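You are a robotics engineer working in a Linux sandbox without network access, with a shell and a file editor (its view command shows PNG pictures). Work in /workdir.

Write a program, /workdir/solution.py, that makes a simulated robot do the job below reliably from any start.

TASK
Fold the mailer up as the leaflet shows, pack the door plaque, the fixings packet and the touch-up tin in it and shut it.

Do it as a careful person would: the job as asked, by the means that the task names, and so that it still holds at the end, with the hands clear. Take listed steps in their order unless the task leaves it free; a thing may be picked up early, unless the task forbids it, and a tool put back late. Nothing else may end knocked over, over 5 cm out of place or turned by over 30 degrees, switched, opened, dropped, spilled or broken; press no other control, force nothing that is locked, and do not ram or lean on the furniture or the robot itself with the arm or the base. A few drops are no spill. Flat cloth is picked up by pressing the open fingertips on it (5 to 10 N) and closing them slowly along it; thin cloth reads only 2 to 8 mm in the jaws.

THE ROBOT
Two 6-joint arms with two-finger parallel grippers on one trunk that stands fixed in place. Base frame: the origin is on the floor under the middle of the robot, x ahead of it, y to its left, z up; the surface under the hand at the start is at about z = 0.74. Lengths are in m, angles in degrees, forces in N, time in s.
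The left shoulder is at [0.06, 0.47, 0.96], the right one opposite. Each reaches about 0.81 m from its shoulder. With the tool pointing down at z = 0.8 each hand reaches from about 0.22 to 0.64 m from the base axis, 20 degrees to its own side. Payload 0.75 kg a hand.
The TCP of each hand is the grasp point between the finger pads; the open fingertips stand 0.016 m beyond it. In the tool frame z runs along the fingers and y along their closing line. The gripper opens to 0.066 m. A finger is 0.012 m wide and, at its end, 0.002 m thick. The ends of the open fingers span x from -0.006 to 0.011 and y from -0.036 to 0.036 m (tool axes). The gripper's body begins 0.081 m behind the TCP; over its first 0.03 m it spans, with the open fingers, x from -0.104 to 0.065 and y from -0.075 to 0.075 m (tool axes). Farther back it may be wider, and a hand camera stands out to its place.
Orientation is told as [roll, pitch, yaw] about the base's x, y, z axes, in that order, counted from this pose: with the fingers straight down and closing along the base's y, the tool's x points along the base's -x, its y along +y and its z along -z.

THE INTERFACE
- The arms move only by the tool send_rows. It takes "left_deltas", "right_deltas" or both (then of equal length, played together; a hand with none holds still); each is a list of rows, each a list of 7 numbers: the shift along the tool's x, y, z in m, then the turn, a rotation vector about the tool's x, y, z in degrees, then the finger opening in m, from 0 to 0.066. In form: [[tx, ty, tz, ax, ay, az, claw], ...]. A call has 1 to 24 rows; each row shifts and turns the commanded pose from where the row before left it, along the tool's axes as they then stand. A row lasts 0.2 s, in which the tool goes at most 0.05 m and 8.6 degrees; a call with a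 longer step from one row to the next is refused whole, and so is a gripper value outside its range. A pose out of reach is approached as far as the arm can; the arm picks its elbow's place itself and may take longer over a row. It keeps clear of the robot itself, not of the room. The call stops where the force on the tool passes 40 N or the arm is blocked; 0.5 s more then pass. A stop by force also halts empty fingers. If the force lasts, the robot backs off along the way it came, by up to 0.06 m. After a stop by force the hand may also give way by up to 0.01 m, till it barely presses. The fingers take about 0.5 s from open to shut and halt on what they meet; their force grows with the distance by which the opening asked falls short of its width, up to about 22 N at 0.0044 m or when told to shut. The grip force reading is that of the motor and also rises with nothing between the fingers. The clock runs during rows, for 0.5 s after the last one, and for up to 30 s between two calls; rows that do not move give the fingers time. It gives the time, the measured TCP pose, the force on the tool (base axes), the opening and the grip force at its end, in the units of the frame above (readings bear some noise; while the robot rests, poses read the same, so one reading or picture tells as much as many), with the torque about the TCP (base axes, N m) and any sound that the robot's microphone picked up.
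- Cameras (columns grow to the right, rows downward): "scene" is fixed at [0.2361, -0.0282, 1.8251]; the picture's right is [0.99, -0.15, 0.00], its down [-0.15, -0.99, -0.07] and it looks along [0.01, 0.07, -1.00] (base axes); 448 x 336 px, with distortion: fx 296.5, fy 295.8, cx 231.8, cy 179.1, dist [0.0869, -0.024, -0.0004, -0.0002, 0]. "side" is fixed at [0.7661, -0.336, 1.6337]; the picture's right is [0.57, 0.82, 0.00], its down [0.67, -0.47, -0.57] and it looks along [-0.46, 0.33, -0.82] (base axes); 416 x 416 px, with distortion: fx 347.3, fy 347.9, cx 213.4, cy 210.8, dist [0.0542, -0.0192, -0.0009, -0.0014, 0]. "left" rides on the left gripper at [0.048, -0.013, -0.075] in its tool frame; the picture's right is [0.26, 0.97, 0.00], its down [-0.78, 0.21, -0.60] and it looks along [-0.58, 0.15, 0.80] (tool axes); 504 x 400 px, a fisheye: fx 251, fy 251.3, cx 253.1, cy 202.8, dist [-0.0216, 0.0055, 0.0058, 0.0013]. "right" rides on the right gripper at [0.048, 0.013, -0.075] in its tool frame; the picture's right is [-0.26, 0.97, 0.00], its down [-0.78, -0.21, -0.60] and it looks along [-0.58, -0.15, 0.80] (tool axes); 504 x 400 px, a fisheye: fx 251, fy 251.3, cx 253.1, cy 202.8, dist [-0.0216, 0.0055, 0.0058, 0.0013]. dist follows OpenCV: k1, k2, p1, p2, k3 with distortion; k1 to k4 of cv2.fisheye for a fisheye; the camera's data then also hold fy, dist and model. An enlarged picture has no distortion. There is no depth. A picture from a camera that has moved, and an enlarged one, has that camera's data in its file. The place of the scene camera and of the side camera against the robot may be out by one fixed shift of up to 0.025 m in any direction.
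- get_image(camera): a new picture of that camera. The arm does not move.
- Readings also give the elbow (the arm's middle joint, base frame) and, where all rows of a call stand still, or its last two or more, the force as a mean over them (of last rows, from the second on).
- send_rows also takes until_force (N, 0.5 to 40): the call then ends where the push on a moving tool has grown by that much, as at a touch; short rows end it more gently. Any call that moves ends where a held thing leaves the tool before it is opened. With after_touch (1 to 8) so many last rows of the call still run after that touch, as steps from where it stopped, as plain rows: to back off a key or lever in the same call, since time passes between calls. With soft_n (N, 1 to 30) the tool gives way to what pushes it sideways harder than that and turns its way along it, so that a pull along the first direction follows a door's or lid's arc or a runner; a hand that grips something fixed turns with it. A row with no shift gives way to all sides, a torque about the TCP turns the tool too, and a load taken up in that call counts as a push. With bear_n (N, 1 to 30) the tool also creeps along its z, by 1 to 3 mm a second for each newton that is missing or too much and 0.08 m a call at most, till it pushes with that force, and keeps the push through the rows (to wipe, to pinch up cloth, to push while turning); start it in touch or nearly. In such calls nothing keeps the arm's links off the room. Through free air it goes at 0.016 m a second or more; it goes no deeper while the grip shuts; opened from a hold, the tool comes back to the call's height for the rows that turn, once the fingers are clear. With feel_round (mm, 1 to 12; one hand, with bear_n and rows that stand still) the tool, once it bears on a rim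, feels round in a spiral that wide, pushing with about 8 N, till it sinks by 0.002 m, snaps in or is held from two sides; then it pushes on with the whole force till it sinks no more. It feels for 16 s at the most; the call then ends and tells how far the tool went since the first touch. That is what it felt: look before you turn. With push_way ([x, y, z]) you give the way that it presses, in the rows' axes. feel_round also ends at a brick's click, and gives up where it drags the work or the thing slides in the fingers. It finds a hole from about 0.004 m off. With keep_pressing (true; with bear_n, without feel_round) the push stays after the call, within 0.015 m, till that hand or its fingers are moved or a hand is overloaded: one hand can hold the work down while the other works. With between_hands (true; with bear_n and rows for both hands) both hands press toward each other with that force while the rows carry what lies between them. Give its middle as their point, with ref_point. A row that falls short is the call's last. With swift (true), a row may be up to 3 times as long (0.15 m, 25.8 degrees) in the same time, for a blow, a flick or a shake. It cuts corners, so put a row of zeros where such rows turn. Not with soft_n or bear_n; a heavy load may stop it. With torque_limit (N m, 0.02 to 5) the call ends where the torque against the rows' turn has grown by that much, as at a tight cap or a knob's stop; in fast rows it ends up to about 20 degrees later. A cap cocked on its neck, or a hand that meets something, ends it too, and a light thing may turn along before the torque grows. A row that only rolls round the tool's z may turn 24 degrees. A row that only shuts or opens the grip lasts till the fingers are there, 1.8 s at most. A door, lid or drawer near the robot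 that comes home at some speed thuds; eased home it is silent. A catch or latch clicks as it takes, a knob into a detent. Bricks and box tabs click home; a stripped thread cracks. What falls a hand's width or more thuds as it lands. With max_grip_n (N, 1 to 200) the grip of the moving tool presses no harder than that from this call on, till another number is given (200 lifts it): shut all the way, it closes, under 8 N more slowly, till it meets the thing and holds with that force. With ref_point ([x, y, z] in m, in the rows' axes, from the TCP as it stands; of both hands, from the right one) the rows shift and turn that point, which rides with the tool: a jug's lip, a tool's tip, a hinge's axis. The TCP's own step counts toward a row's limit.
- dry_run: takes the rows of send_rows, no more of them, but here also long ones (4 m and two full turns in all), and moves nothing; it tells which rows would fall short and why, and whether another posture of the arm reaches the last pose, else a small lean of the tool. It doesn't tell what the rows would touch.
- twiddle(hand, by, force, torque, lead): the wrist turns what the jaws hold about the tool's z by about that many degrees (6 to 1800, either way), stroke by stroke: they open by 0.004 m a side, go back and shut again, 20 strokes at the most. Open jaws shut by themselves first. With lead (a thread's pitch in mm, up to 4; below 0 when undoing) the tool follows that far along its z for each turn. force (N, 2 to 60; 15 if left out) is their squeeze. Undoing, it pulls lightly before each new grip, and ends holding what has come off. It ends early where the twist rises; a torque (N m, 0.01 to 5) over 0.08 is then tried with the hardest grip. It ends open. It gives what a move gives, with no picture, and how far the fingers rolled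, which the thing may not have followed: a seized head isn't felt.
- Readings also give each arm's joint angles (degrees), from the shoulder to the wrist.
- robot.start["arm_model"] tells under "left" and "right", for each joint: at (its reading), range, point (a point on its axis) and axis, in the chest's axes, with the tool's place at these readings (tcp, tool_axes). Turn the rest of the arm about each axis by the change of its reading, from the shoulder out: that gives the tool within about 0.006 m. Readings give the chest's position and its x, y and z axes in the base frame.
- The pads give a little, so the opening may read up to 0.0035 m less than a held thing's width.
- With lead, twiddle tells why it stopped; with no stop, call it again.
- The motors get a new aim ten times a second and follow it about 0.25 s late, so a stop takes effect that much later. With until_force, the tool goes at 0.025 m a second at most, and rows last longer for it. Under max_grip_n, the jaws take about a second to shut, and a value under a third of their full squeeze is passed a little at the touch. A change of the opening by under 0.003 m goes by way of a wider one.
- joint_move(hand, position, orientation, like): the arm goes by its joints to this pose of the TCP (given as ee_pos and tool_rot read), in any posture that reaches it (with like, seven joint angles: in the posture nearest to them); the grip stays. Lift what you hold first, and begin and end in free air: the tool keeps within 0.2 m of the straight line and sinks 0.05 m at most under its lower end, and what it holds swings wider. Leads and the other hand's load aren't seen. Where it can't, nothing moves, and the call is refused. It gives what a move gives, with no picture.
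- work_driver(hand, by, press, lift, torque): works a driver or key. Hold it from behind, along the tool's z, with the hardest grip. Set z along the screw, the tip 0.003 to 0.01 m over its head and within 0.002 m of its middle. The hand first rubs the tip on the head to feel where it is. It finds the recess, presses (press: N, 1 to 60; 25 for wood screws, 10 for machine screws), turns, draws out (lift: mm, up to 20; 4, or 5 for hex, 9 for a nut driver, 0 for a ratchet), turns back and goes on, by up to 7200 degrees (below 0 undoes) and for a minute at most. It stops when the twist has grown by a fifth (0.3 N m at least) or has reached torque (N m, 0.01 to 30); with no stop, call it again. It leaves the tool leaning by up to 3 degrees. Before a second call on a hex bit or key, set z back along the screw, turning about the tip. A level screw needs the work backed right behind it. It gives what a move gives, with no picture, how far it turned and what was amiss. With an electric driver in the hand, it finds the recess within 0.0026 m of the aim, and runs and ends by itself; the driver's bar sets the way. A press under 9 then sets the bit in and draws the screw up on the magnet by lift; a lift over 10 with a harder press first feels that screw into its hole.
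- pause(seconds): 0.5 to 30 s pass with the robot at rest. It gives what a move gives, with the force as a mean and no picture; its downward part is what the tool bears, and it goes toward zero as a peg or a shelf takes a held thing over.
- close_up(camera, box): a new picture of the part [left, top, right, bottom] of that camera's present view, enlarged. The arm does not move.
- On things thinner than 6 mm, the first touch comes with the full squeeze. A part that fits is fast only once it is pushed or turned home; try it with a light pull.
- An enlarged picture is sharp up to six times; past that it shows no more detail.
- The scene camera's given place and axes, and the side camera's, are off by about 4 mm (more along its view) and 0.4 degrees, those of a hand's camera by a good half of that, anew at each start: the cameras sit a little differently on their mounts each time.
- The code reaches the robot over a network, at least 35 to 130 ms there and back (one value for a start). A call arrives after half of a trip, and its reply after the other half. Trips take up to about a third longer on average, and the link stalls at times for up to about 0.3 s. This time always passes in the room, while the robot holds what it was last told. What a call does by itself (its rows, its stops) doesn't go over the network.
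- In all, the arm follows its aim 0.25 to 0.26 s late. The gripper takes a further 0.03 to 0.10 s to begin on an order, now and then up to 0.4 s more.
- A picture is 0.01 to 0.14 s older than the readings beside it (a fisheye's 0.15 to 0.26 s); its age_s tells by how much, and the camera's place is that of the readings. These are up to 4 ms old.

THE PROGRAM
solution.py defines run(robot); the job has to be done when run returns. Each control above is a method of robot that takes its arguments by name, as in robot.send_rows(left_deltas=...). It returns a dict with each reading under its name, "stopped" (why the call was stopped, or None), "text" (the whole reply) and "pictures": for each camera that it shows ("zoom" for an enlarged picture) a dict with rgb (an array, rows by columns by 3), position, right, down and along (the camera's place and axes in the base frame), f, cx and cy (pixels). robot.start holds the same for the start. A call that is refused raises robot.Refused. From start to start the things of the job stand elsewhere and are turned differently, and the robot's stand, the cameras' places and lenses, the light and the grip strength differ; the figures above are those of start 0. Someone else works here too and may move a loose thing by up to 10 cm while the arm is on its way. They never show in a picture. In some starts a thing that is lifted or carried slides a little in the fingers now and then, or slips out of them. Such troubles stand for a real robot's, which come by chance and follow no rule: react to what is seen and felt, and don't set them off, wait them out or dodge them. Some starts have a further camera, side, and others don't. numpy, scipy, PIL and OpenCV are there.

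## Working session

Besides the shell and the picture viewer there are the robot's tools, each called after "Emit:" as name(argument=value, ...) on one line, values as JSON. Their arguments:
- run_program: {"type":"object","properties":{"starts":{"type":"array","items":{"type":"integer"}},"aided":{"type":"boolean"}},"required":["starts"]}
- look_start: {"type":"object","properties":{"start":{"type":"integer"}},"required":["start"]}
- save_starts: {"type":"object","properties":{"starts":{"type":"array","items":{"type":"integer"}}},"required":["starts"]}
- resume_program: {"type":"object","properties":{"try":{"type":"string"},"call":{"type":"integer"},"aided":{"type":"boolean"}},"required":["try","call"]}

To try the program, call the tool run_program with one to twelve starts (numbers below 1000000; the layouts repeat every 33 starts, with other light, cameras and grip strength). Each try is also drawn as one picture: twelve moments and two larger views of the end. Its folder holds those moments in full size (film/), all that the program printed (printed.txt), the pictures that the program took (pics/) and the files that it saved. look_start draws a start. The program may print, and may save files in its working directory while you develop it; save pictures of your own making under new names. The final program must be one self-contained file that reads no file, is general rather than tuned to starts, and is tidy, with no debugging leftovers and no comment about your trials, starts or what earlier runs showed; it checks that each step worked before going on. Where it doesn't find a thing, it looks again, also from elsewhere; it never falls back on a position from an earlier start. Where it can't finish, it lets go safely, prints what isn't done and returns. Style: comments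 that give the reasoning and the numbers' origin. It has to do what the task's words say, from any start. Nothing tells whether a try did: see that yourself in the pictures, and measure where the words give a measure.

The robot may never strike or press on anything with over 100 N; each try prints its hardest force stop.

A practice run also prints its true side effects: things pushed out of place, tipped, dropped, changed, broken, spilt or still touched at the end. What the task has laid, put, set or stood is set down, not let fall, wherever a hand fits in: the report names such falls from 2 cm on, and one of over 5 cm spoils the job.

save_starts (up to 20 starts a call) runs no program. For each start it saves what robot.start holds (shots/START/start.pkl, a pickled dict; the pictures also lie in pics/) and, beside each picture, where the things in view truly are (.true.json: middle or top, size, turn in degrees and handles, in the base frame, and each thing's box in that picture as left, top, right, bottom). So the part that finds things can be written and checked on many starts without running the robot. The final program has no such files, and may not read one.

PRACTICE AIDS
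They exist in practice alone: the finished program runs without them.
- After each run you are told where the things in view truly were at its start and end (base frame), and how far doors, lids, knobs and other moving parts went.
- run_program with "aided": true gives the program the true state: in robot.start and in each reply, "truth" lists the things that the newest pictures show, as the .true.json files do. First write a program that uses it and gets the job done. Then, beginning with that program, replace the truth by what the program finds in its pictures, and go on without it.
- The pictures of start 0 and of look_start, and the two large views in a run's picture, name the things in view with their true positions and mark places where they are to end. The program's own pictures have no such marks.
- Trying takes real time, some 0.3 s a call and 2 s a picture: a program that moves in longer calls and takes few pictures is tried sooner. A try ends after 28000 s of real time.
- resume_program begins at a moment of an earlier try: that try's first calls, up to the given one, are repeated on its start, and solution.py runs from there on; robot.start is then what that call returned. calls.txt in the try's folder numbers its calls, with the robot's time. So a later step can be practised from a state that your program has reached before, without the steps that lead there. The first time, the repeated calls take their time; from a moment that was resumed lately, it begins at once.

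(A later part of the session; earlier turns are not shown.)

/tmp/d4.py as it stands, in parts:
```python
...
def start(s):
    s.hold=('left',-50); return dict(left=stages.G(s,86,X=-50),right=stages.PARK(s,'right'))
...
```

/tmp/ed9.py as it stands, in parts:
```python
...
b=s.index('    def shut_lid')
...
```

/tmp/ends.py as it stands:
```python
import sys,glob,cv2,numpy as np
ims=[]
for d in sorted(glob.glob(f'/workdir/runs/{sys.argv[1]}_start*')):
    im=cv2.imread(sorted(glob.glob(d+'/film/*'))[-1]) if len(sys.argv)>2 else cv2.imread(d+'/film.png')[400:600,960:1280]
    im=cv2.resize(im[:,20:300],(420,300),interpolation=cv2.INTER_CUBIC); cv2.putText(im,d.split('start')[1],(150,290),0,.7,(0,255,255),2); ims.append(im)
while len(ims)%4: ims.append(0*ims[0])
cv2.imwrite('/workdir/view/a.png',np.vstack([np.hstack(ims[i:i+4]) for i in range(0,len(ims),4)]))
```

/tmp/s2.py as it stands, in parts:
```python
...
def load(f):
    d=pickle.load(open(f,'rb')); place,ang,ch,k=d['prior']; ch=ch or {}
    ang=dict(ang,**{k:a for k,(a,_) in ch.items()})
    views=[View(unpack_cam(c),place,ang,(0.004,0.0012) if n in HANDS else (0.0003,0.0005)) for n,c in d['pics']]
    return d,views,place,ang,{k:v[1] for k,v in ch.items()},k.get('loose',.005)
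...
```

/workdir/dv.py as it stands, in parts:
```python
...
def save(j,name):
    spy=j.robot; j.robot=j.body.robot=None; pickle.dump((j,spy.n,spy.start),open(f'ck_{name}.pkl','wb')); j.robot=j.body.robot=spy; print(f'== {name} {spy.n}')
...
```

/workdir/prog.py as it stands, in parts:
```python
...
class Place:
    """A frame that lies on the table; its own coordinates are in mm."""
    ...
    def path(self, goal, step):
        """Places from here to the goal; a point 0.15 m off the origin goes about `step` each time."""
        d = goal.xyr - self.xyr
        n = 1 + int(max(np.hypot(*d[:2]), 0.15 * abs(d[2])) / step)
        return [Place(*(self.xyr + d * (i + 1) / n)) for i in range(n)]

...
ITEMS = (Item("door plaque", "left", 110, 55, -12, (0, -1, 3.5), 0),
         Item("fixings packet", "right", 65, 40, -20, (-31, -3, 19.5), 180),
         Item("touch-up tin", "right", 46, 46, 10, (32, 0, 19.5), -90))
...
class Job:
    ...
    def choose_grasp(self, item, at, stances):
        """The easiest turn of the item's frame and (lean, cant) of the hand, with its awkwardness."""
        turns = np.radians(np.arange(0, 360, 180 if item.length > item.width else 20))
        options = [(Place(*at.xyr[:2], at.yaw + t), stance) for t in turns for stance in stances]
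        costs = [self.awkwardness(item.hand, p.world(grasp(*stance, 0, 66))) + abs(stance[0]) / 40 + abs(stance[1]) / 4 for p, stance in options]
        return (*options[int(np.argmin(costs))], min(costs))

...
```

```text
truly, at the end (base frame, m): mailer middle [0.32, 0.01, 0.758], turned -125.0 degrees; door plaque middle [0.305, 0.354, 0.748], turned -119.0 degrees; mailer inside top [0.324, 0.008, 0.758], turned -125.0 degrees; fixings packet middle [0.393, -0.438, 0.748], turned -120.0 degrees; touch-up tin middle [0.503, -0.36, 0.748], turned 152.0 degrees; mailer right lid wing middle [0.391, -0.168, 0.786], turned to 4.3 degrees (shut 90.0, open 0.0); mailer right inner wall middle [0.207, -0.151, 0.757], turned to -0.6 degrees (shut 90.0, open 0.0); mailer left front ear middle [0.354, 0.095, 0.797], turned to 92.2 degrees (shut 90.0, open 0.0); mailer left inner wall middle [0.433, 0.172, 0.758], turned to 0.4 degrees (shut 90.0, open 0.0); mailer right back ear middle [0.32, -0.129, 0.755], turned to 0.3 degrees (shut 90.0, open 0.0); mailer right wall top middle [0.227, -0.122, 0.758], turned to -1.1 degrees (shut 90.0, open 0.0); mailer left wall top middle [0.413, 0.143, 0.758], turned to 0.7 degrees (shut 90.0, open 0.0); mailer left outer wall middle [0.392, 0.114, 0.758], turned to 0.1 degrees (shut 90.0, open 0.0); mailer right outer wall middle [0.248, -0.093, 0.758], turned to -0.1 degrees (shut 90.0, open 0.0); mailer right front ear middle [0.214, -0.053, 0.805], turned to -16.8 degrees (shut 90.0, open 0.0); mailer front wall middle [0.285, 0.035, 0.805], turned to 88.1 degrees (shut 90.0, open 0.0)
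truly, parts that move: mailer left back ear turns from 90 (shut) to 0 (open) degrees: 0 at the start, 0 to 161.8 on the way, 92 at the end; mailer left wall top turns from 90 (shut) to 0 (open) degrees: 0 at the start, 0 to 1.2 on the way, 0.7 at the end; mailer left outer wall turns from 90 (shut) to 0 (open) degrees: -0 at the start, -1.6 to 2.4 on the way, 0.1 at the end; mailer left inner wall turns from 90 (shut) to 0 (open) degrees: 0 at the start, -0.1 to 0.5 on the way, 0.4 at the end; mailer left lid wing turns from 90 (shut) to 0 (open) degrees: 0 at the start, 0 to 0.4 on the way, 0.3 at the end; mailer back wall turns from 90 (shut) to 0 (open) degrees: -0 at the start, -0.1 to 91.7 on the way, 49 at the end; mailer left front ear turns from 90 (shut) to 0 (open) degrees: -0 at the start, -43.4 to 164.5 on the way, 92.2 at the end; mailer lid turns from 90 (shut) to 0 (open) degrees: -0 at the start, -6.2 to 9 on the way, -6.2 at the end
Stopped because stopped in row 4 (left hand): the force on the tool passed its limit at 40 N (the readings are from after the stop); the commanded pose is now the measured one. Not done: folding the ears and side walls; folding the lid's flaps; packing; shutting the lid.

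start 1021: the program ran to its end; ended at 766 s after 488 calls; force stops 0; side effects: none; picture: runs/121_start1021/film.png
truly, at the start (base frame, m): mailer middle [0.298, -0.018, 0.741], turned -104.0 degrees; door plaque middle [0.433, 0.394, 0.748], turned -149.0 degrees; mailer inside top [0.302, -0.018, 0.743], turned -104.0 degrees; fixings packet middle [0.399, -0.238, 0.748], turned 16.0 degrees; touch-up tin middle [0.497, -0.404, 0.748], turned -79.0 degrees; mailer left back ear middle [0.408, 0.073, 0.741], turned to 0.0 degrees (shut 90.0, open 0.0); mailer left wall top middle [0.336, 0.14, 0.741], turned to 0.0 degrees (shut 90.0, open 0.0); mailer left outer wall middle [0.328, 0.105, 0.741], turned to -0.0 degrees (shut 90.0, open 0.0); mailer left inner wall middle [0.345, 0.174, 0.741], turned to 0.0 degrees (shut 90.0, open 0.0); mailer left lid wing middle [0.49, 0.044, 0.741], turned to 0.0 degrees (shut 90.0, open 0.0); mailer back wall middle [0.382, -0.038, 0.741], turned to -0.0 degrees (shut 90.0, open 0.0); mailer left front ear middle [0.242, 0.113, 0.741], turned to -0.0 degrees (shut 90.0, open 0.0); mailer lid middle [0.464, -0.058, 0.741], turned to -0.0 degrees (shut 90.0, open 0.0); mailer right back ear middle [0.353, -0.148, 0.741], turned to 0.0 degrees (shut 90.0, open 0.0); mailer right lid wing middle [0.439, -0.161, 0.741], turned to 0.0 degrees (shut 90.0, open 0.0); mailer right wall top middle [0.259, -0.175, 0.741], turned to 0.0 degrees (shut 90.0, open 0.0)
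truly, at the end (base frame, m): mailer middle [0.366, 0.001, 0.741], turned -90.0 degrees; door plaque middle [0.363, 0.005, 0.751], turned 89.0 degrees; mailer inside top [0.37, 0.001, 0.743], turned -90.0 degrees; fixings packet middle [0.369, 0.033, 0.767], turned 89.0 degrees; touch-up tin middle [0.369, -0.034, 0.767], turned 98.0 degrees; mailer left wall top middle [0.365, 0.092, 0.807], turned to 84.5 degrees (shut 90.0, open 0.0); mailer right wall top middle [0.366, -0.089, 0.807], turned to 82.6 degrees (shut 90.0, open 0.0); mailer left front ear middle [0.336, 0.091, 0.772], turned to 89.5 degrees (shut 90.0, open 0.0); mailer left outer wall middle [0.365, 0.095, 0.774], turned to 89.6 degrees (shut 90.0, open 0.0); mailer right outer wall middle [0.366, -0.092, 0.774], turned to 89.6 degrees (shut 90.0, open 0.0); mailer left inner wall middle [0.365, 0.088, 0.775], turned to 94.8 degrees (shut 90.0, open 0.0); mailer left lid wing middle [0.368, 0.082, 0.78], turned to 93.8 degrees (shut 90.0, open 0.0); mailer right inner wall middle [0.366, -0.085, 0.775], turned to 96.7 degrees (shut 90.0, open 0.0); mailer right lid wing middle [0.369, -0.079, 0.78], turned to 92.6 degrees (shut 90.0, open 0.0); mailer left back ear middle [0.395, 0.092, 0.773], turned to 89.5 degrees (shut 90.0, open 0.0); mailer right back ear middle [0.396, -0.089, 0.773], turned to 89.5 degrees (shut 90.0, open 0.0)
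truly, parts that move: mailer left back ear turns from 90 (shut) to 0 (open) degrees: 0 at the start, 0 to 165.2 on the way, 89.5 at the end; mailer left wall top turns from 90 (shut) to 0 (open) degrees: 0 at the start, 0 to 99 on the way, 84.5 at the end; mailer left outer wall turns from 90 (shut) to 0 (open) degrees: -0 at the start, -6.3 to 90.4 on the way, 89.6 at the end; mailer left inner wall turns from 90 (shut) to 0 (open) degrees: 0 at the start, -0.1 to 109.9 on the way, 94.8 at the end; mailer left lid wing turns from 90 (shut) to 0 (open) degrees: 0 at the start, 0 to 167.1 on the way, 93.8 at the end; mailer back wall turns from 90 (shut) to 0 (open) degrees: -0 at the start, -0.1 to 93.2 on the way, 89.3 at the end; mailer left front ear turns from 90 (shut) to 0 (open) degrees: -0 at the start, -32.4 to 161.3 on the way, 89.5 at the end; mailer lid turns from 90 (shut) to 0 (open) degrees: -0 at the start, -48.8 to 99.2 on the way, 93.1 at the end
The mailer is folded, packed and shut.

start 1022: the program ran to its end; ended at 649 s after 419 calls; force stops 0; side effects: none; picture: runs/121_start1022/film.png
truly, at the start (base frame, m): mailer middle [0.313, -0.057, 0.741], turned -106.0 degrees; door plaque middle [0.528, 0.261, 0.748], turned 44.0 degrees; mailer inside top [0.316, -0.058, 0.743], turned -106.0 degrees; fixings packet middle [0.576, -0.285, 0.748], turned -131.0 degrees; touch-up tin middle [0.615, -0.366, 0.748], turned 178.0 degrees; mailer right lid wing middle [0.449, -0.205, 0.741], turned to 0.0 degrees (shut 90.0, open 0.0); mailer left front ear middle [0.261, 0.076, 0.741], turned to -0.0 degrees (shut 90.0, open 0.0); mailer right back ear middle [0.364, -0.189, 0.741], turned to 0.0 degrees (shut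 90.0, open 0.0); mailer left outer wall middle [0.346, 0.064, 0.741], turned to -0.0 degrees (shut 90.0, open 0.0); mailer left wall top middle [0.356, 0.099, 0.741], turned to 0.0 degrees (shut 90.0, open 0.0); mailer left inner wall middle [0.365, 0.133, 0.741], turned to 0.0 degrees (shut 90.0, open 0.0); mailer front wall middle [0.23, -0.034, 0.741], turned to 0.0 degrees (shut 90.0, open 0.0); mailer right inner wall middle [0.26, -0.247, 0.741], turned to 0.0 degrees (shut 90.0, open 0.0); mailer left back ear middle [0.425, 0.03, 0.741], turned to 0.0 degrees (shut 90.0, open 0.0); mailer right wall top middle [0.269, -0.213, 0.741], turned to 0.0 degrees (shut 90.0, open 0.0); mailer tuck flap middle [0.556, -0.125, 0.741], turned to -0.0 degrees (shut 90.0, open 0.0)
truly, at the end (base frame, m): mailer middle [0.37, 0.001, 0.741], turned -89.0 degrees; door plaque middle [0.368, -0.001, 0.751], turned 91.0 degrees; mailer inside top [0.374, 0.001, 0.743], turned -89.0 degrees; fixings packet middle [0.364, 0.033, 0.767], turned -90.0 degrees; touch-up tin middle [0.373, -0.034, 0.767], turned -119.0 degrees; mailer left wall top middle [0.369, 0.091, 0.807], turned to 83.6 degrees (shut 90.0, open 0.0); mailer right wall top middle [0.371, -0.09, 0.807], turned to 83.7 degrees (shut 90.0, open 0.0); mailer right front ear middle [0.342, -0.09, 0.772], turned to 89.5 degrees (shut 90.0, open 0.0); mailer left front ear middle [0.339, 0.09, 0.772], turned to 89.5 degrees (shut 90.0, open 0.0); mailer left outer wall middle [0.368, 0.094, 0.774], turned to 89.6 degrees (shut 90.0, open 0.0); mailer right outer wall middle [0.371, -0.093, 0.774], turned to 89.6 degrees (shut 90.0, open 0.0); mailer left inner wall middle [0.369, 0.087, 0.775], turned to 95.7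 degrees (shut 90.0, open 0.0); mailer right inner wall middle [0.371, -0.086, 0.775], turned to 95.6 degrees (shut 90.0, open 0.0); mailer left lid wing middle [0.372, 0.081, 0.78], turned to 93.3 degrees (shut 90.0, open 0.0); mailer right lid wing middle [0.375, -0.08, 0.78], turned to 94.2 degrees (shut 90.0, open 0.0); mailer left back ear middle [0.399, 0.091, 0.773], turned to 89.5 degrees (shut 90.0, open 0.0)
truly, parts that move: mailer right lid wing turns from 90 (shut) to 0 (open) degrees: 0 at the start, -8.2 to 164.7 on the way, 94.2 at the end; mailer left front ear turns from 90 (shut) to 0 (open) degrees: -0 at the start, -33.5 to 160 on the way, 89.5 at the end; mailer right back ear turns from 90 (shut) to 0 (open) degrees: 0 at the start, 0 to 159.8 on the way, 89.5 at the end; mailer left outer wall turns from 90 (shut) to 0 (open) degrees: -0 at the start, -0 to 90.4 on the way, 89.6 at the end; mailer left wall top turns from 90 (shut) to 0 (open) degrees: 0 at the start, 0 to 96.3 on the way, 83.6 at the end; mailer left inner wall turns from 90 (shut) to 0 (open) degrees: 0 at the start, 0 to 107.4 on the way, 95.7 at the end; mailer front wall turns from 90 (shut) to 0 (open) degrees: 0 at the start, 0 to 150.1 on the way, 91.2 at the end; mailer right inner wall turns from 90 (shut) to 0 (open) degrees: 0 at the start, -0.1 to 109.9 on the way, 95.6 at the end
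The mailer is folded, packed and shut.

start 1023: the program ran to its end; ended at 716 s after 448 calls; force stops 1, the hardest at 40 N; side effects: none; picture: runs/121_start1023/film.png
truly, at the start (base frame, m): mailer middle [0.3, 0.076, 0.741], turned -76.0 degrees; door plaque middle [0.421, 0.374, 0.748], turned 89.0 degrees; mailer inside top [0.304, 0.077, 0.743], turned -76.0 degrees; fixings packet middle [0.468, -0.234, 0.748], turned -146.0 degrees; touch-up tin middle [0.256, -0.315, 0.748], turned 53.0 degrees; mailer right inner wall middle [0.347, -0.116, 0.741], turned to 0.0 degrees (shut 90.0, open 0.0); mailer right wall top middle [0.339, -0.081, 0.741], turned to 0.0 degrees (shut 90.0, open 0.0); mailer right outer wall middle [0.33, -0.047, 0.741], turned to -0.0 degrees (shut 90.0, open 0.0); mailer right front ear middle [0.245, -0.055, 0.741], turned to -0.0 degrees (shut 90.0, open 0.0); mailer right back ear middle [0.41, -0.014, 0.741], turned to 0.0 degrees (shut 90.0, open 0.0); mailer left back ear middle [0.356, 0.207, 0.741], turned to 0.0 degrees (shut 90.0, open 0.0); mailer left outer wall middle [0.27, 0.198, 0.741], turned to -0.0 degrees (shut 90.0, open 0.0); mailer back wall middle [0.384, 0.096, 0.741], turned to -0.0 degrees (shut 90.0, open 0.0); mailer left wall top middle [0.262, 0.233, 0.741], turned to 0.0 degrees (shut 90.0, open 0.0); mailer left front ear middle [0.19, 0.166, 0.741], turned to -0.0 degrees (shut 90.0, open 0.0); mailer left inner wall middle [0.253, 0.267, 0.741], turned to 0.0 degrees (shut 90.0, open 0.0)
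truly, at the end (base frame, m): mailer middle [0.365, -0.001, 0.741], turned -86.0 degrees; door plaque middle [0.364, 0.0, 0.751], turned 95.0 degrees; mailer inside top [0.369, -0.001, 0.743], turned -86.0 degrees; fixings packet middle [0.362, 0.035, 0.767], turned -86.0 degrees; touch-up tin middle [0.371, -0.037, 0.767], turned -124.0 degrees; mailer left wall top middle [0.358, 0.089, 0.807], turned to 82.3 degrees (shut 90.0, open 0.0); mailer right wall top middle [0.372, -0.091, 0.807], turned to 84.4 degrees (shut 90.0, open 0.0); mailer right front ear middle [0.342, -0.093, 0.772], turned to 89.5 degrees (shut 90.0, open 0.0); mailer left front ear middle [0.329, 0.087, 0.772], turned to 89.5 degrees (shut 90.0, open 0.0); mailer left outer wall middle [0.358, 0.092, 0.774], turned to 89.6 degrees (shut 90.0, open 0.0); mailer right outer wall middle [0.372, -0.094, 0.774], turned to 89.6 degrees (shut 90.0, open 0.0); name slat middle [0.31, -0.64, 0.761], turned -90.0 degrees; mailer left inner wall middle [0.358, 0.085, 0.775], turned to 97.0 degrees (shut 90.0, open 0.0); mailer right inner wall middle [0.371, -0.087, 0.775], turned to 94.9 degrees (shut 90.0, open 0.0); mailer left lid wing middle [0.362, 0.079, 0.78], turned to 94.5 degrees (shut 90.0, open 0.0); mailer right lid wing middle [0.374, -0.082, 0.78], turned to 92.7 degrees (shut 90.0, open 0.0)
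truly, parts that move: mailer right inner wall turns from 90 (shut) to 0 (open) degrees: 0 at the start, 0 to 107.9 on the way, 94.9 at the end; mailer right wall top turns from 90 (shut) to 0 (open) degrees: 0 at the start, 0 to 85.2 on the way, 84.4 at the end; mailer right outer wall turns from 90 (shut) to 0 (open) degrees: -0 at the start, -0 to 90.3 on the way, 89.6 at the end; mailer right front ear turns from 90 (shut) to 0 (open) degrees: -0 at the start, -29.7 to 166 on the way, 89.5 at the end; mailer right back ear turns from 90 (shut) to 0 (open) degrees: 0 at the start, 0 to 157.2 on the way, 89.5 at the end; mailer left back ear turns from 90 (shut) to 0 (open) degrees: 0 at the start, 0 to 156.4 on the way, 89.5 at the end; mailer left outer wall turns from 90 (shut) to 0 (open) degrees: -0 at the start, -0 to 90.4 on the way, 89.6 at the end; mailer back wall turns from 90 (shut) to 0 (open) degrees: -0 at the start, -0.1 to 90.9 on the way, 89.3 at the end
The mailer is folded, packed and shut.
```

```bash
cd /workdir; python3 /tmp/ends.py 121; ls runs/121_start1012 runs/121_start1020; cat runs/121_start1012/calls.txt | cut -c1-220 | tail -35
```

```text
runs/121_start1012:
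calls.txt
film
film.png
pics
printed.txt
solution.py

runs/121_start1020:
calls.txt
film
film.png
pics
printed.txt
solution.py
22 21.5 s get_image
23 21.7 s close_up
24 26.8 s send_rows
25 26.8 s get_image
26 31.0 s send_rows
27 31.4 s get_image
28 32.6 s send_rows
29 33.6 s send_rows
30 34.6 s send_rows
31 35.6 s send_rows
32 37.0 s send_rows
33 39.0 s send_rows
34 42.1 s send_rows
35 43.5 s send_rows
36 46.7 s send_rows
37 50.2 s send_rows
38 50.6 s get_image
39 51.7 s send_rows
40 52.8 s send_rows
41 53.7 s send_rows
42 54.9 s send_rows
43 56.2 s send_rows
44 58.2 s send_rows
45 61.1 s send_rows
46 62.5 s send_rows
47 64.9 s send_rows
48 74.6 s send_rows
49 74.7 s get_image
50 81.3 s send_rows
51 81.4 s get_image
52 88.8 s send_rows
53 88.9 s get_image
54 90.8 s send_rows
55 92.5 s send_rows
56 93.8 s send_rows
```

View /workdir/runs/121_start1012/film.png

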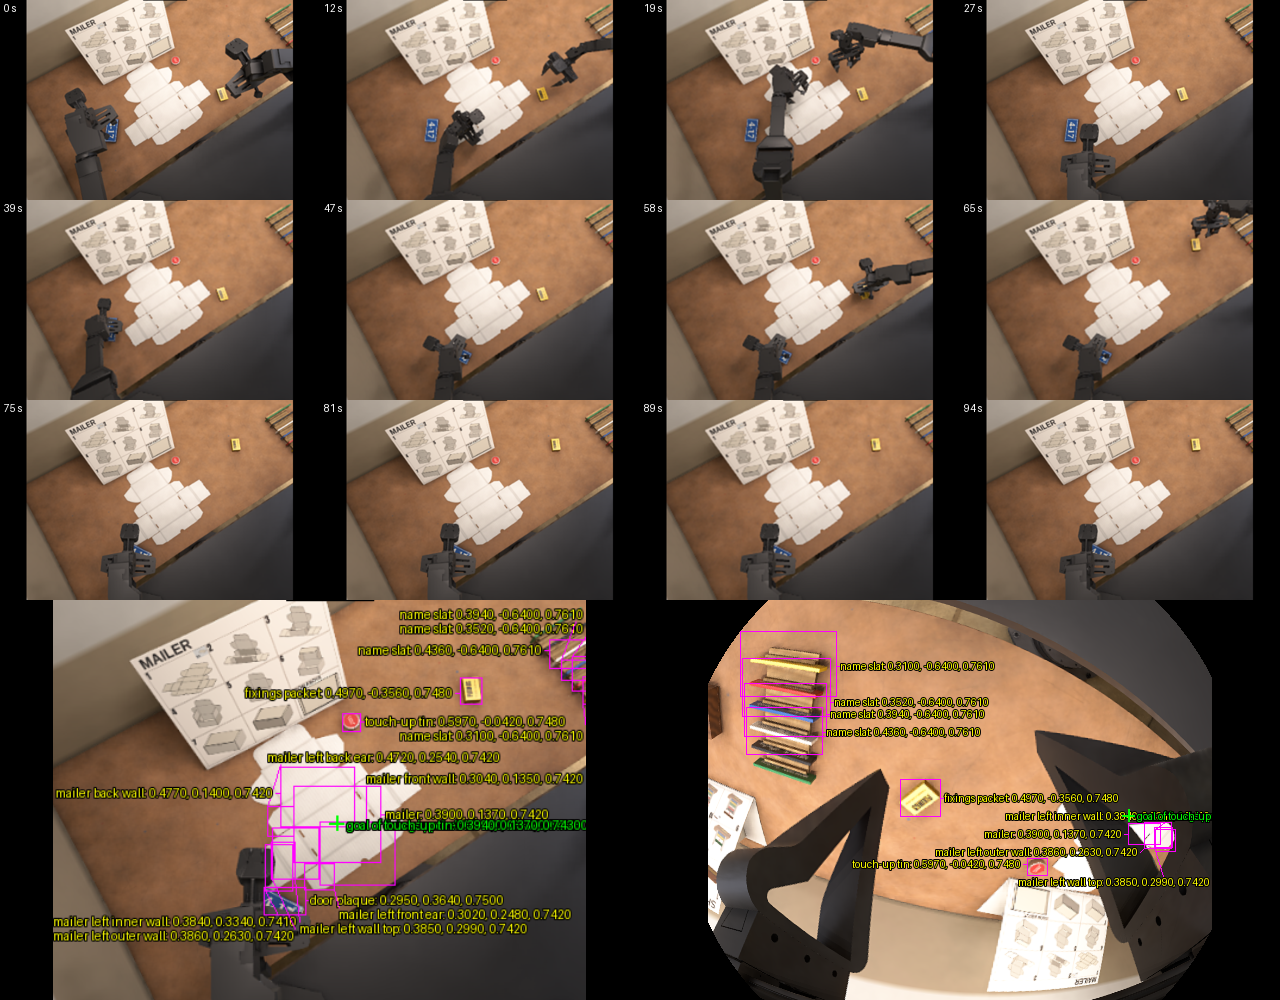

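View /workdir/runs/121_start1020/film.png

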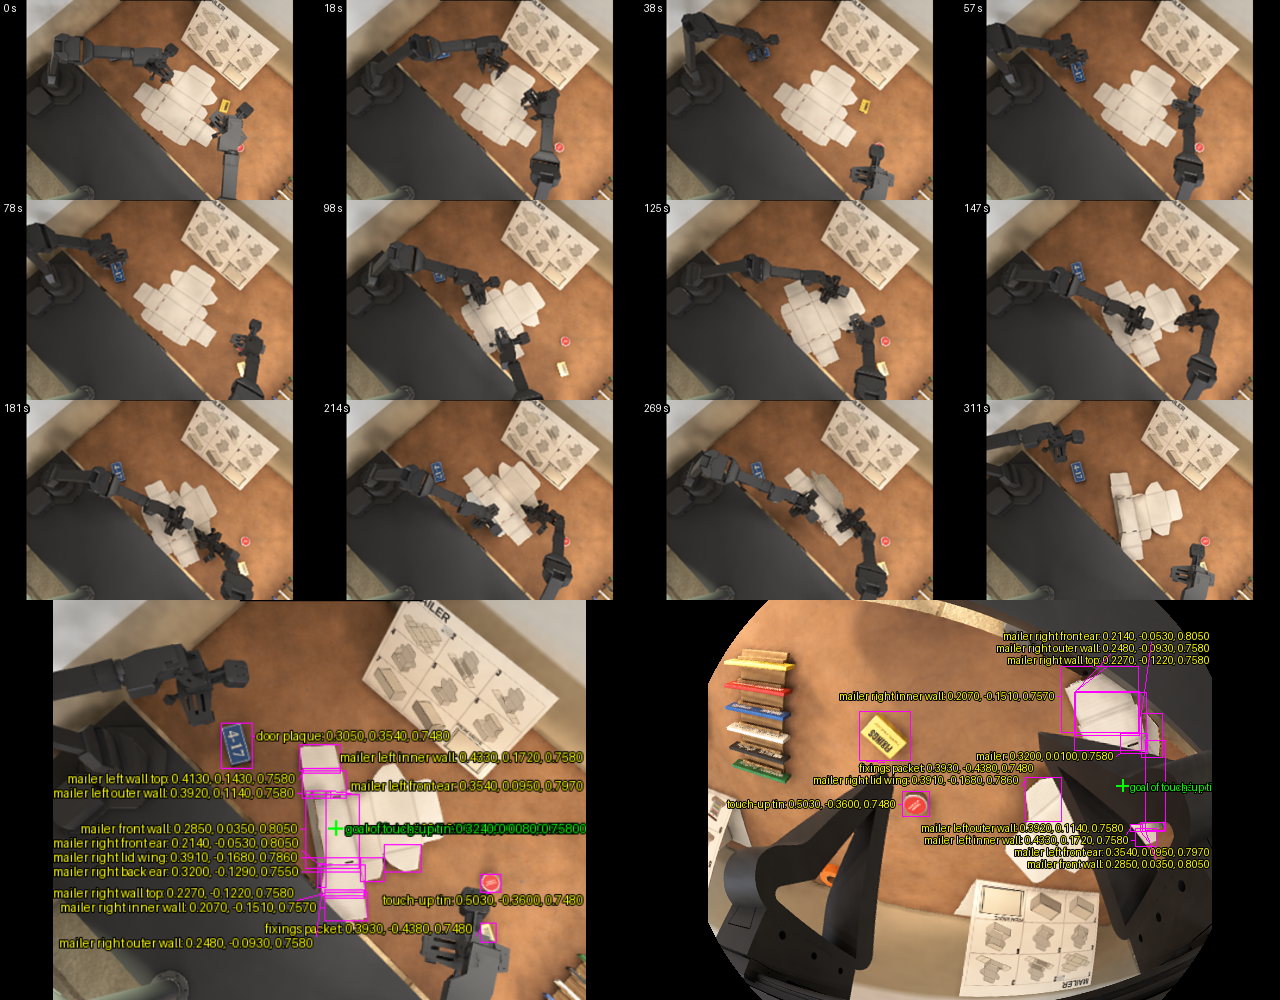

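```bash
cd /workdir; tail -62 runs/121_start1020/calls.txt | cut -c1-200 | paste - - - ; ls runs/121_start1020/pics | tail -40 | tr '\n' ' '; ls runs/121_start1020/film; sed -n 150,402p src/p1_base.py
```

```text
138 206.8 s get_image	139 206.9 s get_image	140 209.9 s send_rows
141 210.9 s send_rows	142 211.9 s send_rows	143 212.9 s send_rows
144 213.9 s send_rows	145 218.3 s send_rows	146 220.5 s send_rows
147 222.7 s send_rows	148 225.2 s pause	149 226.4 s send_rows
150 229.6 s send_rows	151 231.2 s send_rows	152 232.6 s send_rows
153 236.8 s send_rows	154 236.9 s close_up	155 237.0 s get_image
156 237.1 s get_image	157 239.7 s send_rows	158 240.7 s send_rows
159 241.6 s send_rows	160 242.6 s send_rows	161 243.6 s send_rows
162 247.2 s send_rows	163 247.3 s close_up	164 247.4 s get_image
165 247.5 s get_image	166 251.3 s send_rows	167 253.9 s pause
168 256.1 s send_rows	169 257.3 s send_rows	170 257.4 s close_up
171 257.5 s get_image	172 257.6 s get_image	173 262.9 s send_rows
174 264.0 s send_rows	175 267.2 s send_rows	176 268.6 s send_rows
177 272.6 s send_rows	178 272.7 s close_up	179 272.8 s get_image
180 272.9 s get_image	181 276.0 s send_rows	182 277.0 s send_rows
183 278.0 s send_rows	184 279.0 s send_rows	185 280.0 s send_rows
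186 283.6 s send_rows	187 287.1 s send_rows	188 289.7 s pause
189 291.9 s send_rows	190 293.1 s send_rows	191 293.1 s close_up
192 293.2 s get_image	193 293.4 s get_image	194 299.2 s send_rows
195 300.6 s send_rows	196 302.4 s send_rows	197 304.2 s send_rows
198 309.6 s send_rows	199 311.4 s send_rows	
155_left.json 155_left.png 156_right.json 156_right.png 164_zoom.json 164_zoom.png 165_left.json 165_left.png 166_right.json 166_right.png 183_zoom.json 183_zoom.png 184_left.json 184_left.png 185_right.json 185_right.png 193_zoom.json 193_zoom.png 194_left.json 194_left.png 195_right.json 195_right.png 201_zoom.json 201_zoom.png 202_left.json 202_left.png 203_right.json 203_right.png 210_zoom.json 210_zoom.png 211_left.json 211_left.png 212_right.json 212_right.png 224_zoom.json 224_zoom.png 225_left.json 225_left.png 226_right.json 226_right.png 00_0s.png
01_18s.png
02_38s.png
03_57s.png
04_78s.png
05_98s.png
06_125s.png
07_147s.png
08_181s.png
09_214s.png
10_269s.png
11_311s.png

    def __init__(self, name, start):
        model = start["arm_model"][name]
        chest, axes = np.array(start["chest position"]), np.array(start["chest axes"]).T
        self.name = name
        self.at = np.radians(model["at"])[JOINTS]
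        self.limits = np.radians(model["range"])[JOINTS]
        self.axes = [axes @ unit(model["axis"][j]) for j in JOINTS]
        self.points = [chest + axes @ model["point"][j] for j in JOINTS]
        self.tcp = chest + axes @ model["tcp"]
        self.tool = Rotation.from_matrix(axes @ np.array(model["tool_axes"]).T).as_matrix()
        self.errors = np.zeros(len(self.SPREAD))
        self.lag = LAG.copy()
        self.read(start)
        self.resync()
        self.grip = min(self.opening, MAX_OPEN)

    def nominal(self, q):
        """TCP, tool axes and Jacobian as the robot itself reckons them."""
        R, t, axes, points = np.eye(3), np.zeros(3), [], []
        for axis, point, angle in zip(self.axes, self.points, q - self.at):
            axis, point = R @ axis, R @ point + t
            Q = rot(axis * angle)
            R, t = Q @ R, Q @ (t - point) + point
            axes.append(axis)
            points.append(point)
        p = R @ self.tcp + t
        return p, R @ self.tool, np.vstack([np.transpose(axes), np.cross(axes, p - np.array(points)).T])

    def actual(self, q, errors=None):
        """The same with the arm's errors taken into account."""
        e = self.errors if errors is None else errors
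        p, R, J = self.nominal(q + e[:6])
        Q = rot([e[9], e[10], 0])
        return self.points[1] + Q @ (p - self.points[1]) + e[6:9], Q @ R, J

    def solve(self, p, R, q, model=None):
        """Joint angles near q for a pose, or None."""
        for _ in range(40):
            p1, R1, J = (model or self.actual)(q)
            e = np.r_[rotvec(R @ R1.T), p - p1]
            if np.abs(e).max() < 1e-5:
                return q
            dq = np.linalg.solve(J.T @ J + 1e-6 * np.eye(6), J.T @ e)
            q = q + dq * min(1, 0.3 / np.abs(dq).max())
        return None

    def posture(self, p, R):
        """Joint angles for a pose with the wrist bent the usual way, wherever the arm is now."""
        for wrist in ([0, 0], [0.8, -0.5], [-0.8, -0.5]):
            q = self.solve(p, R, self.at + [0, 0.3, 0, *wrist, 0])
            if q is not None:
                if np.sin(q[4]) < 0:
                    q = q + [0, 0, 0, np.pi, -2 * q[4], np.pi]
                return (q + np.pi) % (2 * np.pi) - np.pi
        return None

    def allows(self, q, margin=0.0):
        return q is not None and np.all(q > self.limits[:, 0] + margin) and np.all(q < self.limits[:, 1] - margin)

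    def read(self, reply):
        R = Rotation.from_euler("xyz", reply[self.name + "_tool_rot"], degrees=True).as_matrix() @ R_DOWN
        self.reading = (np.array(reply[self.name + "_ee_pos"]), R)
        self.opening = reply[self.name + "_opening"]
        # The pose is told more finely than the joint angles, so these are refined from it.
        q = np.radians(reply[self.name + "_joint angles"])[JOINTS]
        fine = self.solve(*self.reading, q, self.nominal)
        self.q = fine if fine is not None and np.abs(fine - q).max() < 0.01 else q

    def resync(self):
        """After a stop the robot goes on from the measured pose."""
        self.aim, self.goal_q = self.reading, self.q.copy()
        self.sense, self.bend, self.push = np.zeros(6), np.zeros(6), np.zeros(3)
        self.lead, self.scale = np.zeros(6), np.ones(6)

    def take_back(self, rows):
        """These last rows were not sent, so the robot keeps the aim that it had before them."""
        p, R = self.aim
        for d in rows[::-1]:
            R = R @ rot(-np.radians(d[3:6]))
            p = p - R @ d[:3]
        self.resync()
        self.aim = (p, R)

    @property
    def pose(self):
        return Way(*self.actual(self.q)[:2], self.opening)

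    @property
    def goal(self):
        return Way(*self.actual(self.goal_q)[:2], self.grip, self.push)

    def mounted(self, cam):
        """The data of a picture just taken, in the tool's frame."""
        p, R = self.reading
        return carried(cam, R.T, -R.T @ p)

    def camera(self, mounted, q=None, errors=None):
        """Where the hand's camera truly is."""
        e = self.errors if errors is None else errors
        p, R, _ = self.actual(self.q if q is None else q, e)
        return carried(nudged(mounted, e[11:]), R, p)

    def row(self, q, grip, push):
        """The row that brings the joints to q: it aims past q by their lag and by the push."""
        _, R, J = self.nominal(q)
        bend = J.T @ np.r_[np.cross(R @ TIP, push), push] / STIFFNESS
        self.sense = np.clip(self.sense + (q + bend - self.goal_q - self.bend) / np.radians(0.15), -1, 1)
        self.goal_q, self.grip, self.push, self.bend = q, grip, push, bend
        self.scale[1] = np.hypot(*(self.aim[0] - self.points[1])[:2]) / 0.5        # the shoulder's lag grows with the reach
        self.lead = self.scale * (self.lag[0] + (self.lag[1] - self.lag[0]) * (self.sense + 1) / 2)
        (p0, R0), self.aim = self.aim, self.nominal(q + bend + self.lead)[:2]
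        return np.r_[R0.T @ (self.aim[0] - p0), np.degrees(rotvec(R0.T @ self.aim[1])), grip]

    def learn(self, joints, gain):
        """Correct the lag of these joints toward what they show now, after a move in free air."""
        shown = (self.goal_q + self.lead - self.q) / self.scale
        for j in np.flatnonzero(joints & (np.abs(self.sense) > 0.99)):
            side = int(self.sense[j] > 0)
            self.lag[side, j] += gain * np.clip(shown[j] - self.lag[side, j], -0.015, 0.015)
        self.lag = np.clip(self.lag, LAG - 0.025, LAG + 0.025)
        self.lag[1] = np.maximum(self.lag[1], self.lag[0] + 0.4 * (LAG[1] - LAG[0]))


class Body:
    """Moves both arms along waypoints in the base frame. A waypoint None waits for one row."""

    def __init__(self, robot):
        self.robot = robot
        self.arm = {h: Arm(h, robot.start) for h in HANDS}
        self.clicks, self.just_moved = 0, False

    def take(self, reply):
        self.just_moved = True
        for arm in self.arm.values():
            arm.read(reply)
        self.clicks += sum(line.count("click") for line in reply["text"].split("\n") if "heard" in line)
        return reply

    def pause(self, seconds):
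        self.take(self.robot.pause(seconds=seconds))

    def move(self, ways, step=0.025, free=False):
        """Go in straight lines; the hands pass their n-th waypoints together."""
        now = {h: self.arm[h].goal for h in ways}
        q = {h: self.arm[h].goal_q for h in ways}
        plan = {h: [] for h in ways}
        for i in range(max(map(len, ways.values()))):
            to = {h: (w[i] if i < len(w) else None) or now[h] for h, w in ways.items()}
            spin = {h: rotvec(now[h].R.T @ to[h].R) for h in ways}
            # At most `step`, 6.5 degrees and 3 N a row.
            n = int(np.ceil(max(max(1, np.linalg.norm(to[h].p - now[h].p) / step, np.degrees(np.linalg.norm(spin[h])) / 6.5,
                                    np.linalg.norm(to[h].push - now[h].push) / 3) for h in ways) - 1e-3))
            for h in ways:
                a, b = now[h], to[h]
                now[h] = b = b._replace(grip=a.grip if b.grip is None else min(b.grip, MAX_OPEN))
                for t in np.arange(1, n + 1) / n:
                    q[h] = self.arm[h].solve(a.p + (b.p - a.p) * t, a.R @ rot(spin[h] * t), q[h])
                    if not self.arm[h].allows(q[h]):
                        raise Trouble(f"the {h} hand cannot reach {np.round(b.p, 3)}")
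                    plan[h].append((q[h], b.grip, a.push + (b.push - a.push) * t))
        self.send(plan, free)

    def travel(self, ways, straight=False):
        """Go evenly in the joints through free air, so that the wrist unwinds on the way.

        With `straight` the TCP keeps to straight lines meanwhile.
        """
        now = {h: (self.arm[h].goal_q, self.arm[h].grip) for h in ways}
        plan = {h: [] for h in ways}
        for i in range(max(map(len, ways.values()))):
            to = dict(now)
            for h, w in ways.items():
                if i < len(w) and w[i]:
                    q = self.arm[h].posture(w[i].p, w[i].R)
                    if not self.arm[h].allows(q):
                        raise Trouble(f"the {h} hand cannot reach {np.round(w[i].p, 3)}")
                    to[h] = (q, now[h][1] if w[i].grip is None else w[i].grip)
            n = 1 + int(max(np.max(np.degrees(np.abs(to[h][0] - now[h][0])) / [4, 4, 5, 8, 7, 8]) for h in ways))
            for h in ways:
                arm, first, last = self.arm[h], now[h][0], to[h][0]
                for t in np.arange(1, n + 1) / n:
                    q = first + (last - first) * t
                    if straight:
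                        level = arm.solve(arm.actual(first)[0] * (1 - t) + arm.actual(last)[0] * t, arm.actual(q)[1], q)
                        q = level if arm.allows(level) and np.abs(level - q).max() < 0.5 else q
                    plan[h].append((q, to[h][1], np.zeros(3)))
            now = to
        self.send(plan)

    def send(self, plan, free=False, eased=0):
        """Play a plan: for each hand a list of (joint angles, opening, push)."""
        before = {h: self.arm[h].q for h in plan}
        rows, owner = {h: [] for h in plan}, []
        for i, steps in enumerate(zip(*plan.values())):
            new = [self.arm[h].row(*s) for h, s in zip(plan, steps)]
            # A change of lag or push can lengthen a row beyond 0.05 m or 8.6 degrees; split it then.
            n = 1 + int(max(max(np.linalg.norm(d[:3]) / 0.048, np.linalg.norm(d[3:6]) / 8.4) for d in new))
            owner += [i] * n
            for h, d in zip(plan, new):
                rows[h] += [np.r_[d[:3] @ rot(np.radians(d[3:6]) * k / n) / n, d[3:6] / n, d[6]].tolist() for k in range(n)]
        for k in range(0, len(owner), 24):
            reply = self.take(self.robot.send_rows(**{h + "_deltas": rows[h][k:k + 24] for h in rows}))
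            if reply["stopped"]:
                return self.go_on(plan, owner[k:], reply, eased)
            if "out of reach" in reply["text"]:
                for h in plan:
                    self.arm[h].take_back(rows[h][k + 24:])
                    if f"{h} hand out of reach" in reply["text"]:
                        self.arm[h].resync()
                raise Blocked("a pose is out of reach")
        if free:
            for h, steps in plan.items():
                last = steps[-1][0] - (steps[-2][0] if len(steps) > 1 else before[h])
                self.arm[h].learn((np.abs(self.arm[h].q - before[h]) > np.radians(0.3)) & (np.abs(last) > np.radians(0.1)), 0.4)

    def go_on(self, plan, owner, reply, eased):
        """Finish a plan that was stopped for a harmless reason, or raise Trouble."""
        held = {h: (a.goal_q, a.grip, a.push) for h, a in self.arm.items()}
        for arm in self.arm.values():
            arm.resync()
        if "stopped in row " not in reply["text"]:
            raise Blocked(reply["stopped"])
        first = owner[int(reply["text"].split("stopped in row ")[1].split()[0]) - 1]
        count = len(next(iter(plan.values())))
        rest = {h: plan[h][first:] if h in plan else [held[h]] * (count - first) for h in HANDS}
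        # Card that springs out of the fingers ends the call too; the steps' own checks judge that.
        if "left the tool" in reply["text"]:
            return self.send(rest, eased=eased)
        # The force reading holds the joints' friction, so a wanted push alone can trip the 40 N stop.
        if eased < 2 and max(np.linalg.norm(steps[0][2]) for steps in rest.values()) > 8:
            return self.send({h: [(q, g, 0.75 * f) for q, g, f in steps] for h, steps in rest.items()}, eased=eased + 1)
        raise Blocked(reply["stopped"])

    def error(self, hand):
        return self.arm[hand].pose.p - self.arm[hand].goal.p

    def settle(self, *hands):
        """In free air, bring the hands to within 1 mm of their goals."""
        lags = {h: self.arm[h].lag.copy() for h in hands}
        for _ in range(4):
            late = [self.arm[h] for h in hands if np.linalg.norm(self.error(h)) > 0.001]
            if not late:
                return
            for arm in late:
                e = arm.goal_q - arm.q
                off = np.abs(e) > np.radians([0.05, 0.05, 0.08, 0.15, 0.12, 0.3])
                arm.learn(off, 0.9)
                arm.sense = np.where(off, np.sign(e), arm.sense)
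            self.send({arm.name: [(arm.goal_q, arm.grip, arm.push)] * 2 for arm in late})
        for h in hands:
            if np.linalg.norm(self.error(h)) > 0.004:       # it leans on something, which says nothing of its lag
                self.arm[h].lag = lags[h]
```

Emit:
save_starts(starts=[1012])

```text
shots/1012: start.pkl, pics/000_scene.true.json, pics/000_right.true.json, pics/000_left.true.json, pics/000_side.true.json
```

View /workdir/view/a.png

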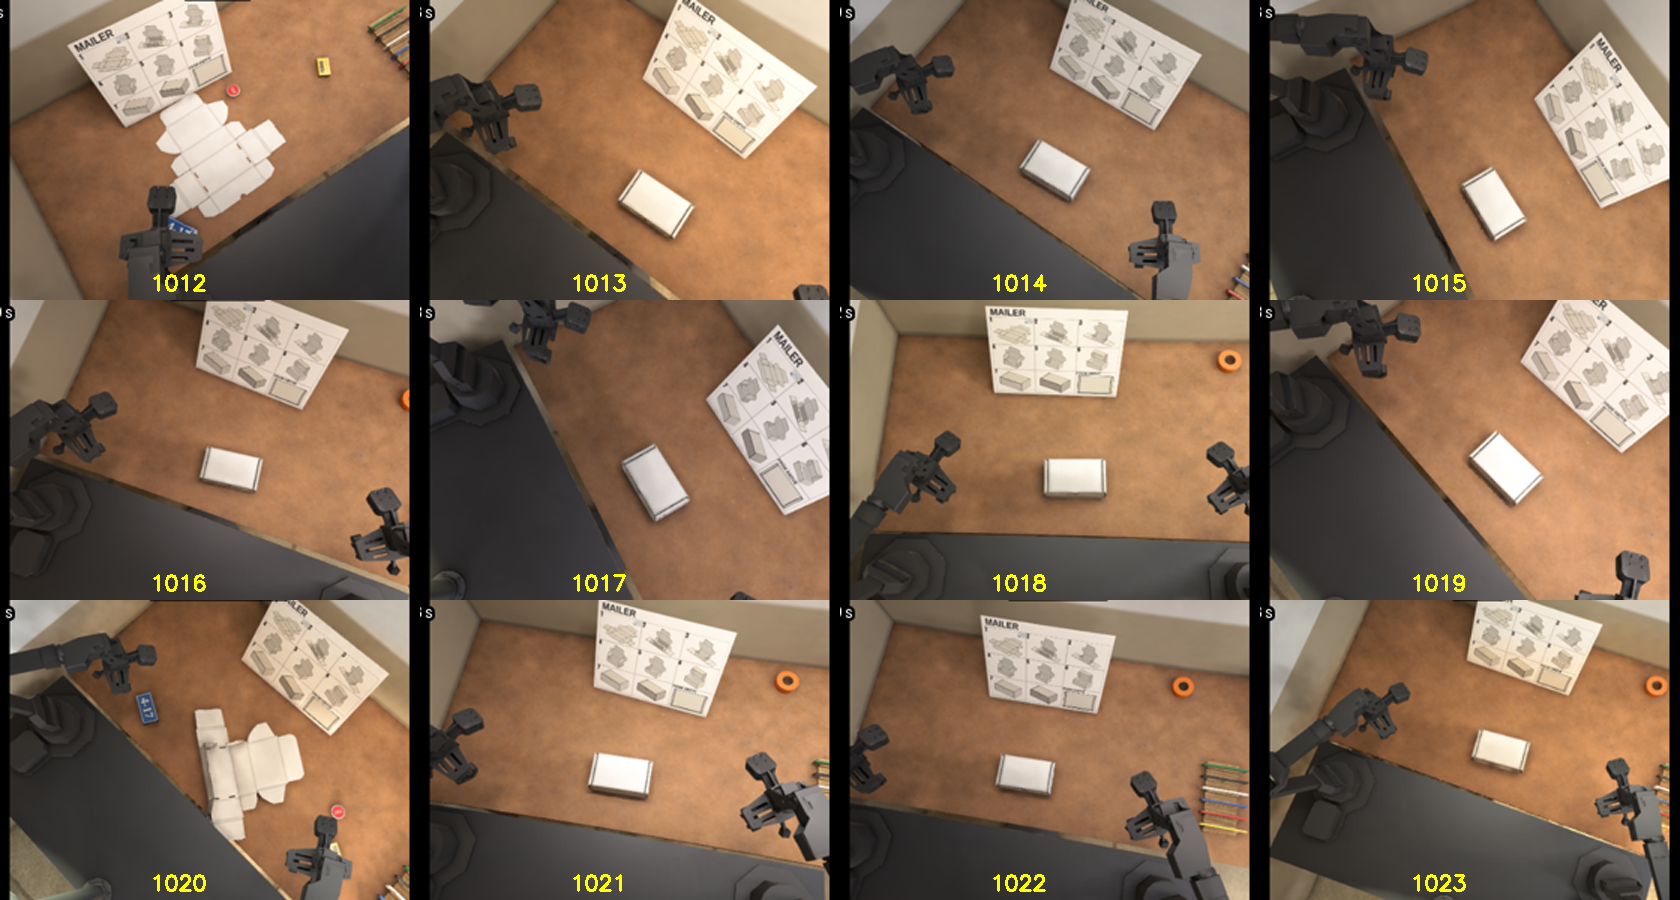

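```bash
cd /workdir; python3 - <<'E'
from PIL import Image, ImageDraw
d='runs/121_start1020/pics/'
names=['164_zoom','183_zoom','193_zoom','201_zoom','210_zoom','224_zoom','202_left','211_left','225_left']
W,H=560,420
im=Image.new('RGB',(W*3,H*3))
for i,n in enumerate(names):
    p=Image.open(d+n+'.png').convert('RGB').resize((W,H))
    ImageDraw.Draw(p).text((5,5),n,fill=(255,255,0))
    im.paste(p,(W*(i%3),H*(i//3)))
im.save('view/b.png')
E
cat > /tmp/aw.py <<'E'
import sys,pickle,numpy as np
sys.path.insert(0,'/workdir')
import prog as P
st=pickle.load(open('/workdir/shots/1012/start.pkl','rb'))
class R: start=st
j=P.Job(R)
tin=P.ITEMS[2]
print(P.ITEMS)
for xy in ((0.597,-0.042),(0.60,-0.04),(0.605,-0.04),(0.61,-0.04)):
    at=P.Place(*xy,0)
    for lean in (0,-12,12,-22,22,-32,32):
        print(xy,lean,[ (lambda r:(round(np.degrees(r[0].yaw)),round(r[2],1)))(j.choose_grasp(tin,at,[(lean,c)])) for c in (0,-8,8)])
E
python3 /tmp/aw.py; grep -n "def grasp" -A12 src/p4_poses.py; grep -n "GRIPPER" src/*.py
```

```text
(Item(name='door plaque', hand='left', length=110, width=55, lean=-12, berth=(0, -1, 3.5), berth_turn=0), Item(name='fixings packet', hand='right', length=65, width=40, lean=-20, berth=(-31, -3, 19.5), berth_turn=180), Item(name='touch-up tin', hand='right', length=46, width=46, lean=10, berth=(32, 0, 19.5), berth_turn=-90))
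(0.597, -0.042) 0 [(0, inf), (0, inf), (0, inf)]
(0.597, -0.042) -12 [(0, inf), (0, inf), (0, inf)]
(0.597, -0.042) 12 [(0, inf), (0, inf), (0, inf)]
(0.597, -0.042) -22 [(0, inf), (0, inf), (0, inf)]
(0.597, -0.042) 22 [(0, inf), (0, inf), (0, inf)]
(0.597, -0.042) -32 [(0, inf), (0, inf), (0, inf)]
(0.597, -0.042) 32 [(0, inf), (200, np.float64(6.7)), (240, np.float64(10.5))]
(0.6, -0.04) 0 [(0, inf), (0, inf), (0, inf)]
(0.6, -0.04) -12 [(0, inf), (0, inf), (0, inf)]
(0.6, -0.04) 12 [(0, inf), (0, inf), (0, inf)]
(0.6, -0.04) -22 [(0, inf), (0, inf), (0, inf)]
(0.6, -0.04) 22 [(0, inf), (0, inf), (0, inf)]
(0.6, -0.04) -32 [(0, inf), (0, inf), (0, inf)]
(0.6, -0.04) 32 [(0, inf), (0, inf), (0, inf)]
(0.605, -0.04) 0 [(0, inf), (0, inf), (0, inf)]
(0.605, -0.04) -12 [(0, inf), (0, inf), (0, inf)]
(0.605, -0.04) 12 [(0, inf), (0, inf), (0, inf)]
(0.605, -0.04) -22 [(0, inf), (0, inf), (0, inf)]
(0.605, -0.04) 22 [(0, inf), (0, inf), (0, inf)]
(0.605, -0.04) -32 [(0, inf), (0, inf), (0, inf)]
(0.605, -0.04) 32 [(0, inf), (0, inf), (0, inf)]
(0.61, -0.04) 0 [(0, inf), (0, inf), (0, inf)]
(0.61, -0.04) -12 [(0, inf), (0, inf), (0, inf)]
(0.61, -0.04) 12 [(0, inf), (0, inf), (0, inf)]
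(0.61, -0.04) -22 [(0, inf), (0, inf), (0, inf)]
(0.61, -0.04) 22 [(0, inf), (0, inf), (0, inf)]
(0.61, -0.04) -32 [(0, inf), (0, inf), (0, inf)]
(0.61, -0.04) 32 [(0, inf), (0, inf), (0, inf)]
279:def grasp(lean, cant, z, grip):
280-    """In an item's own frame: fingers across its width, their ends z above its foot + 6 mm."""
281-    Q = turn(EX, cant) @ turn(EY, lean)
282-    return way((0, 0, 6 + z), -Q[:, 2], Q[:, 1], grip)
src/p4_poses.py:10:GRIPPER = np.array([(x, s * y, z) for s in (1, -1) for x, y, z in
src/p5_job.py:221:        x, y, z = (w.p + GRIPPER @ w.R.T).T
```

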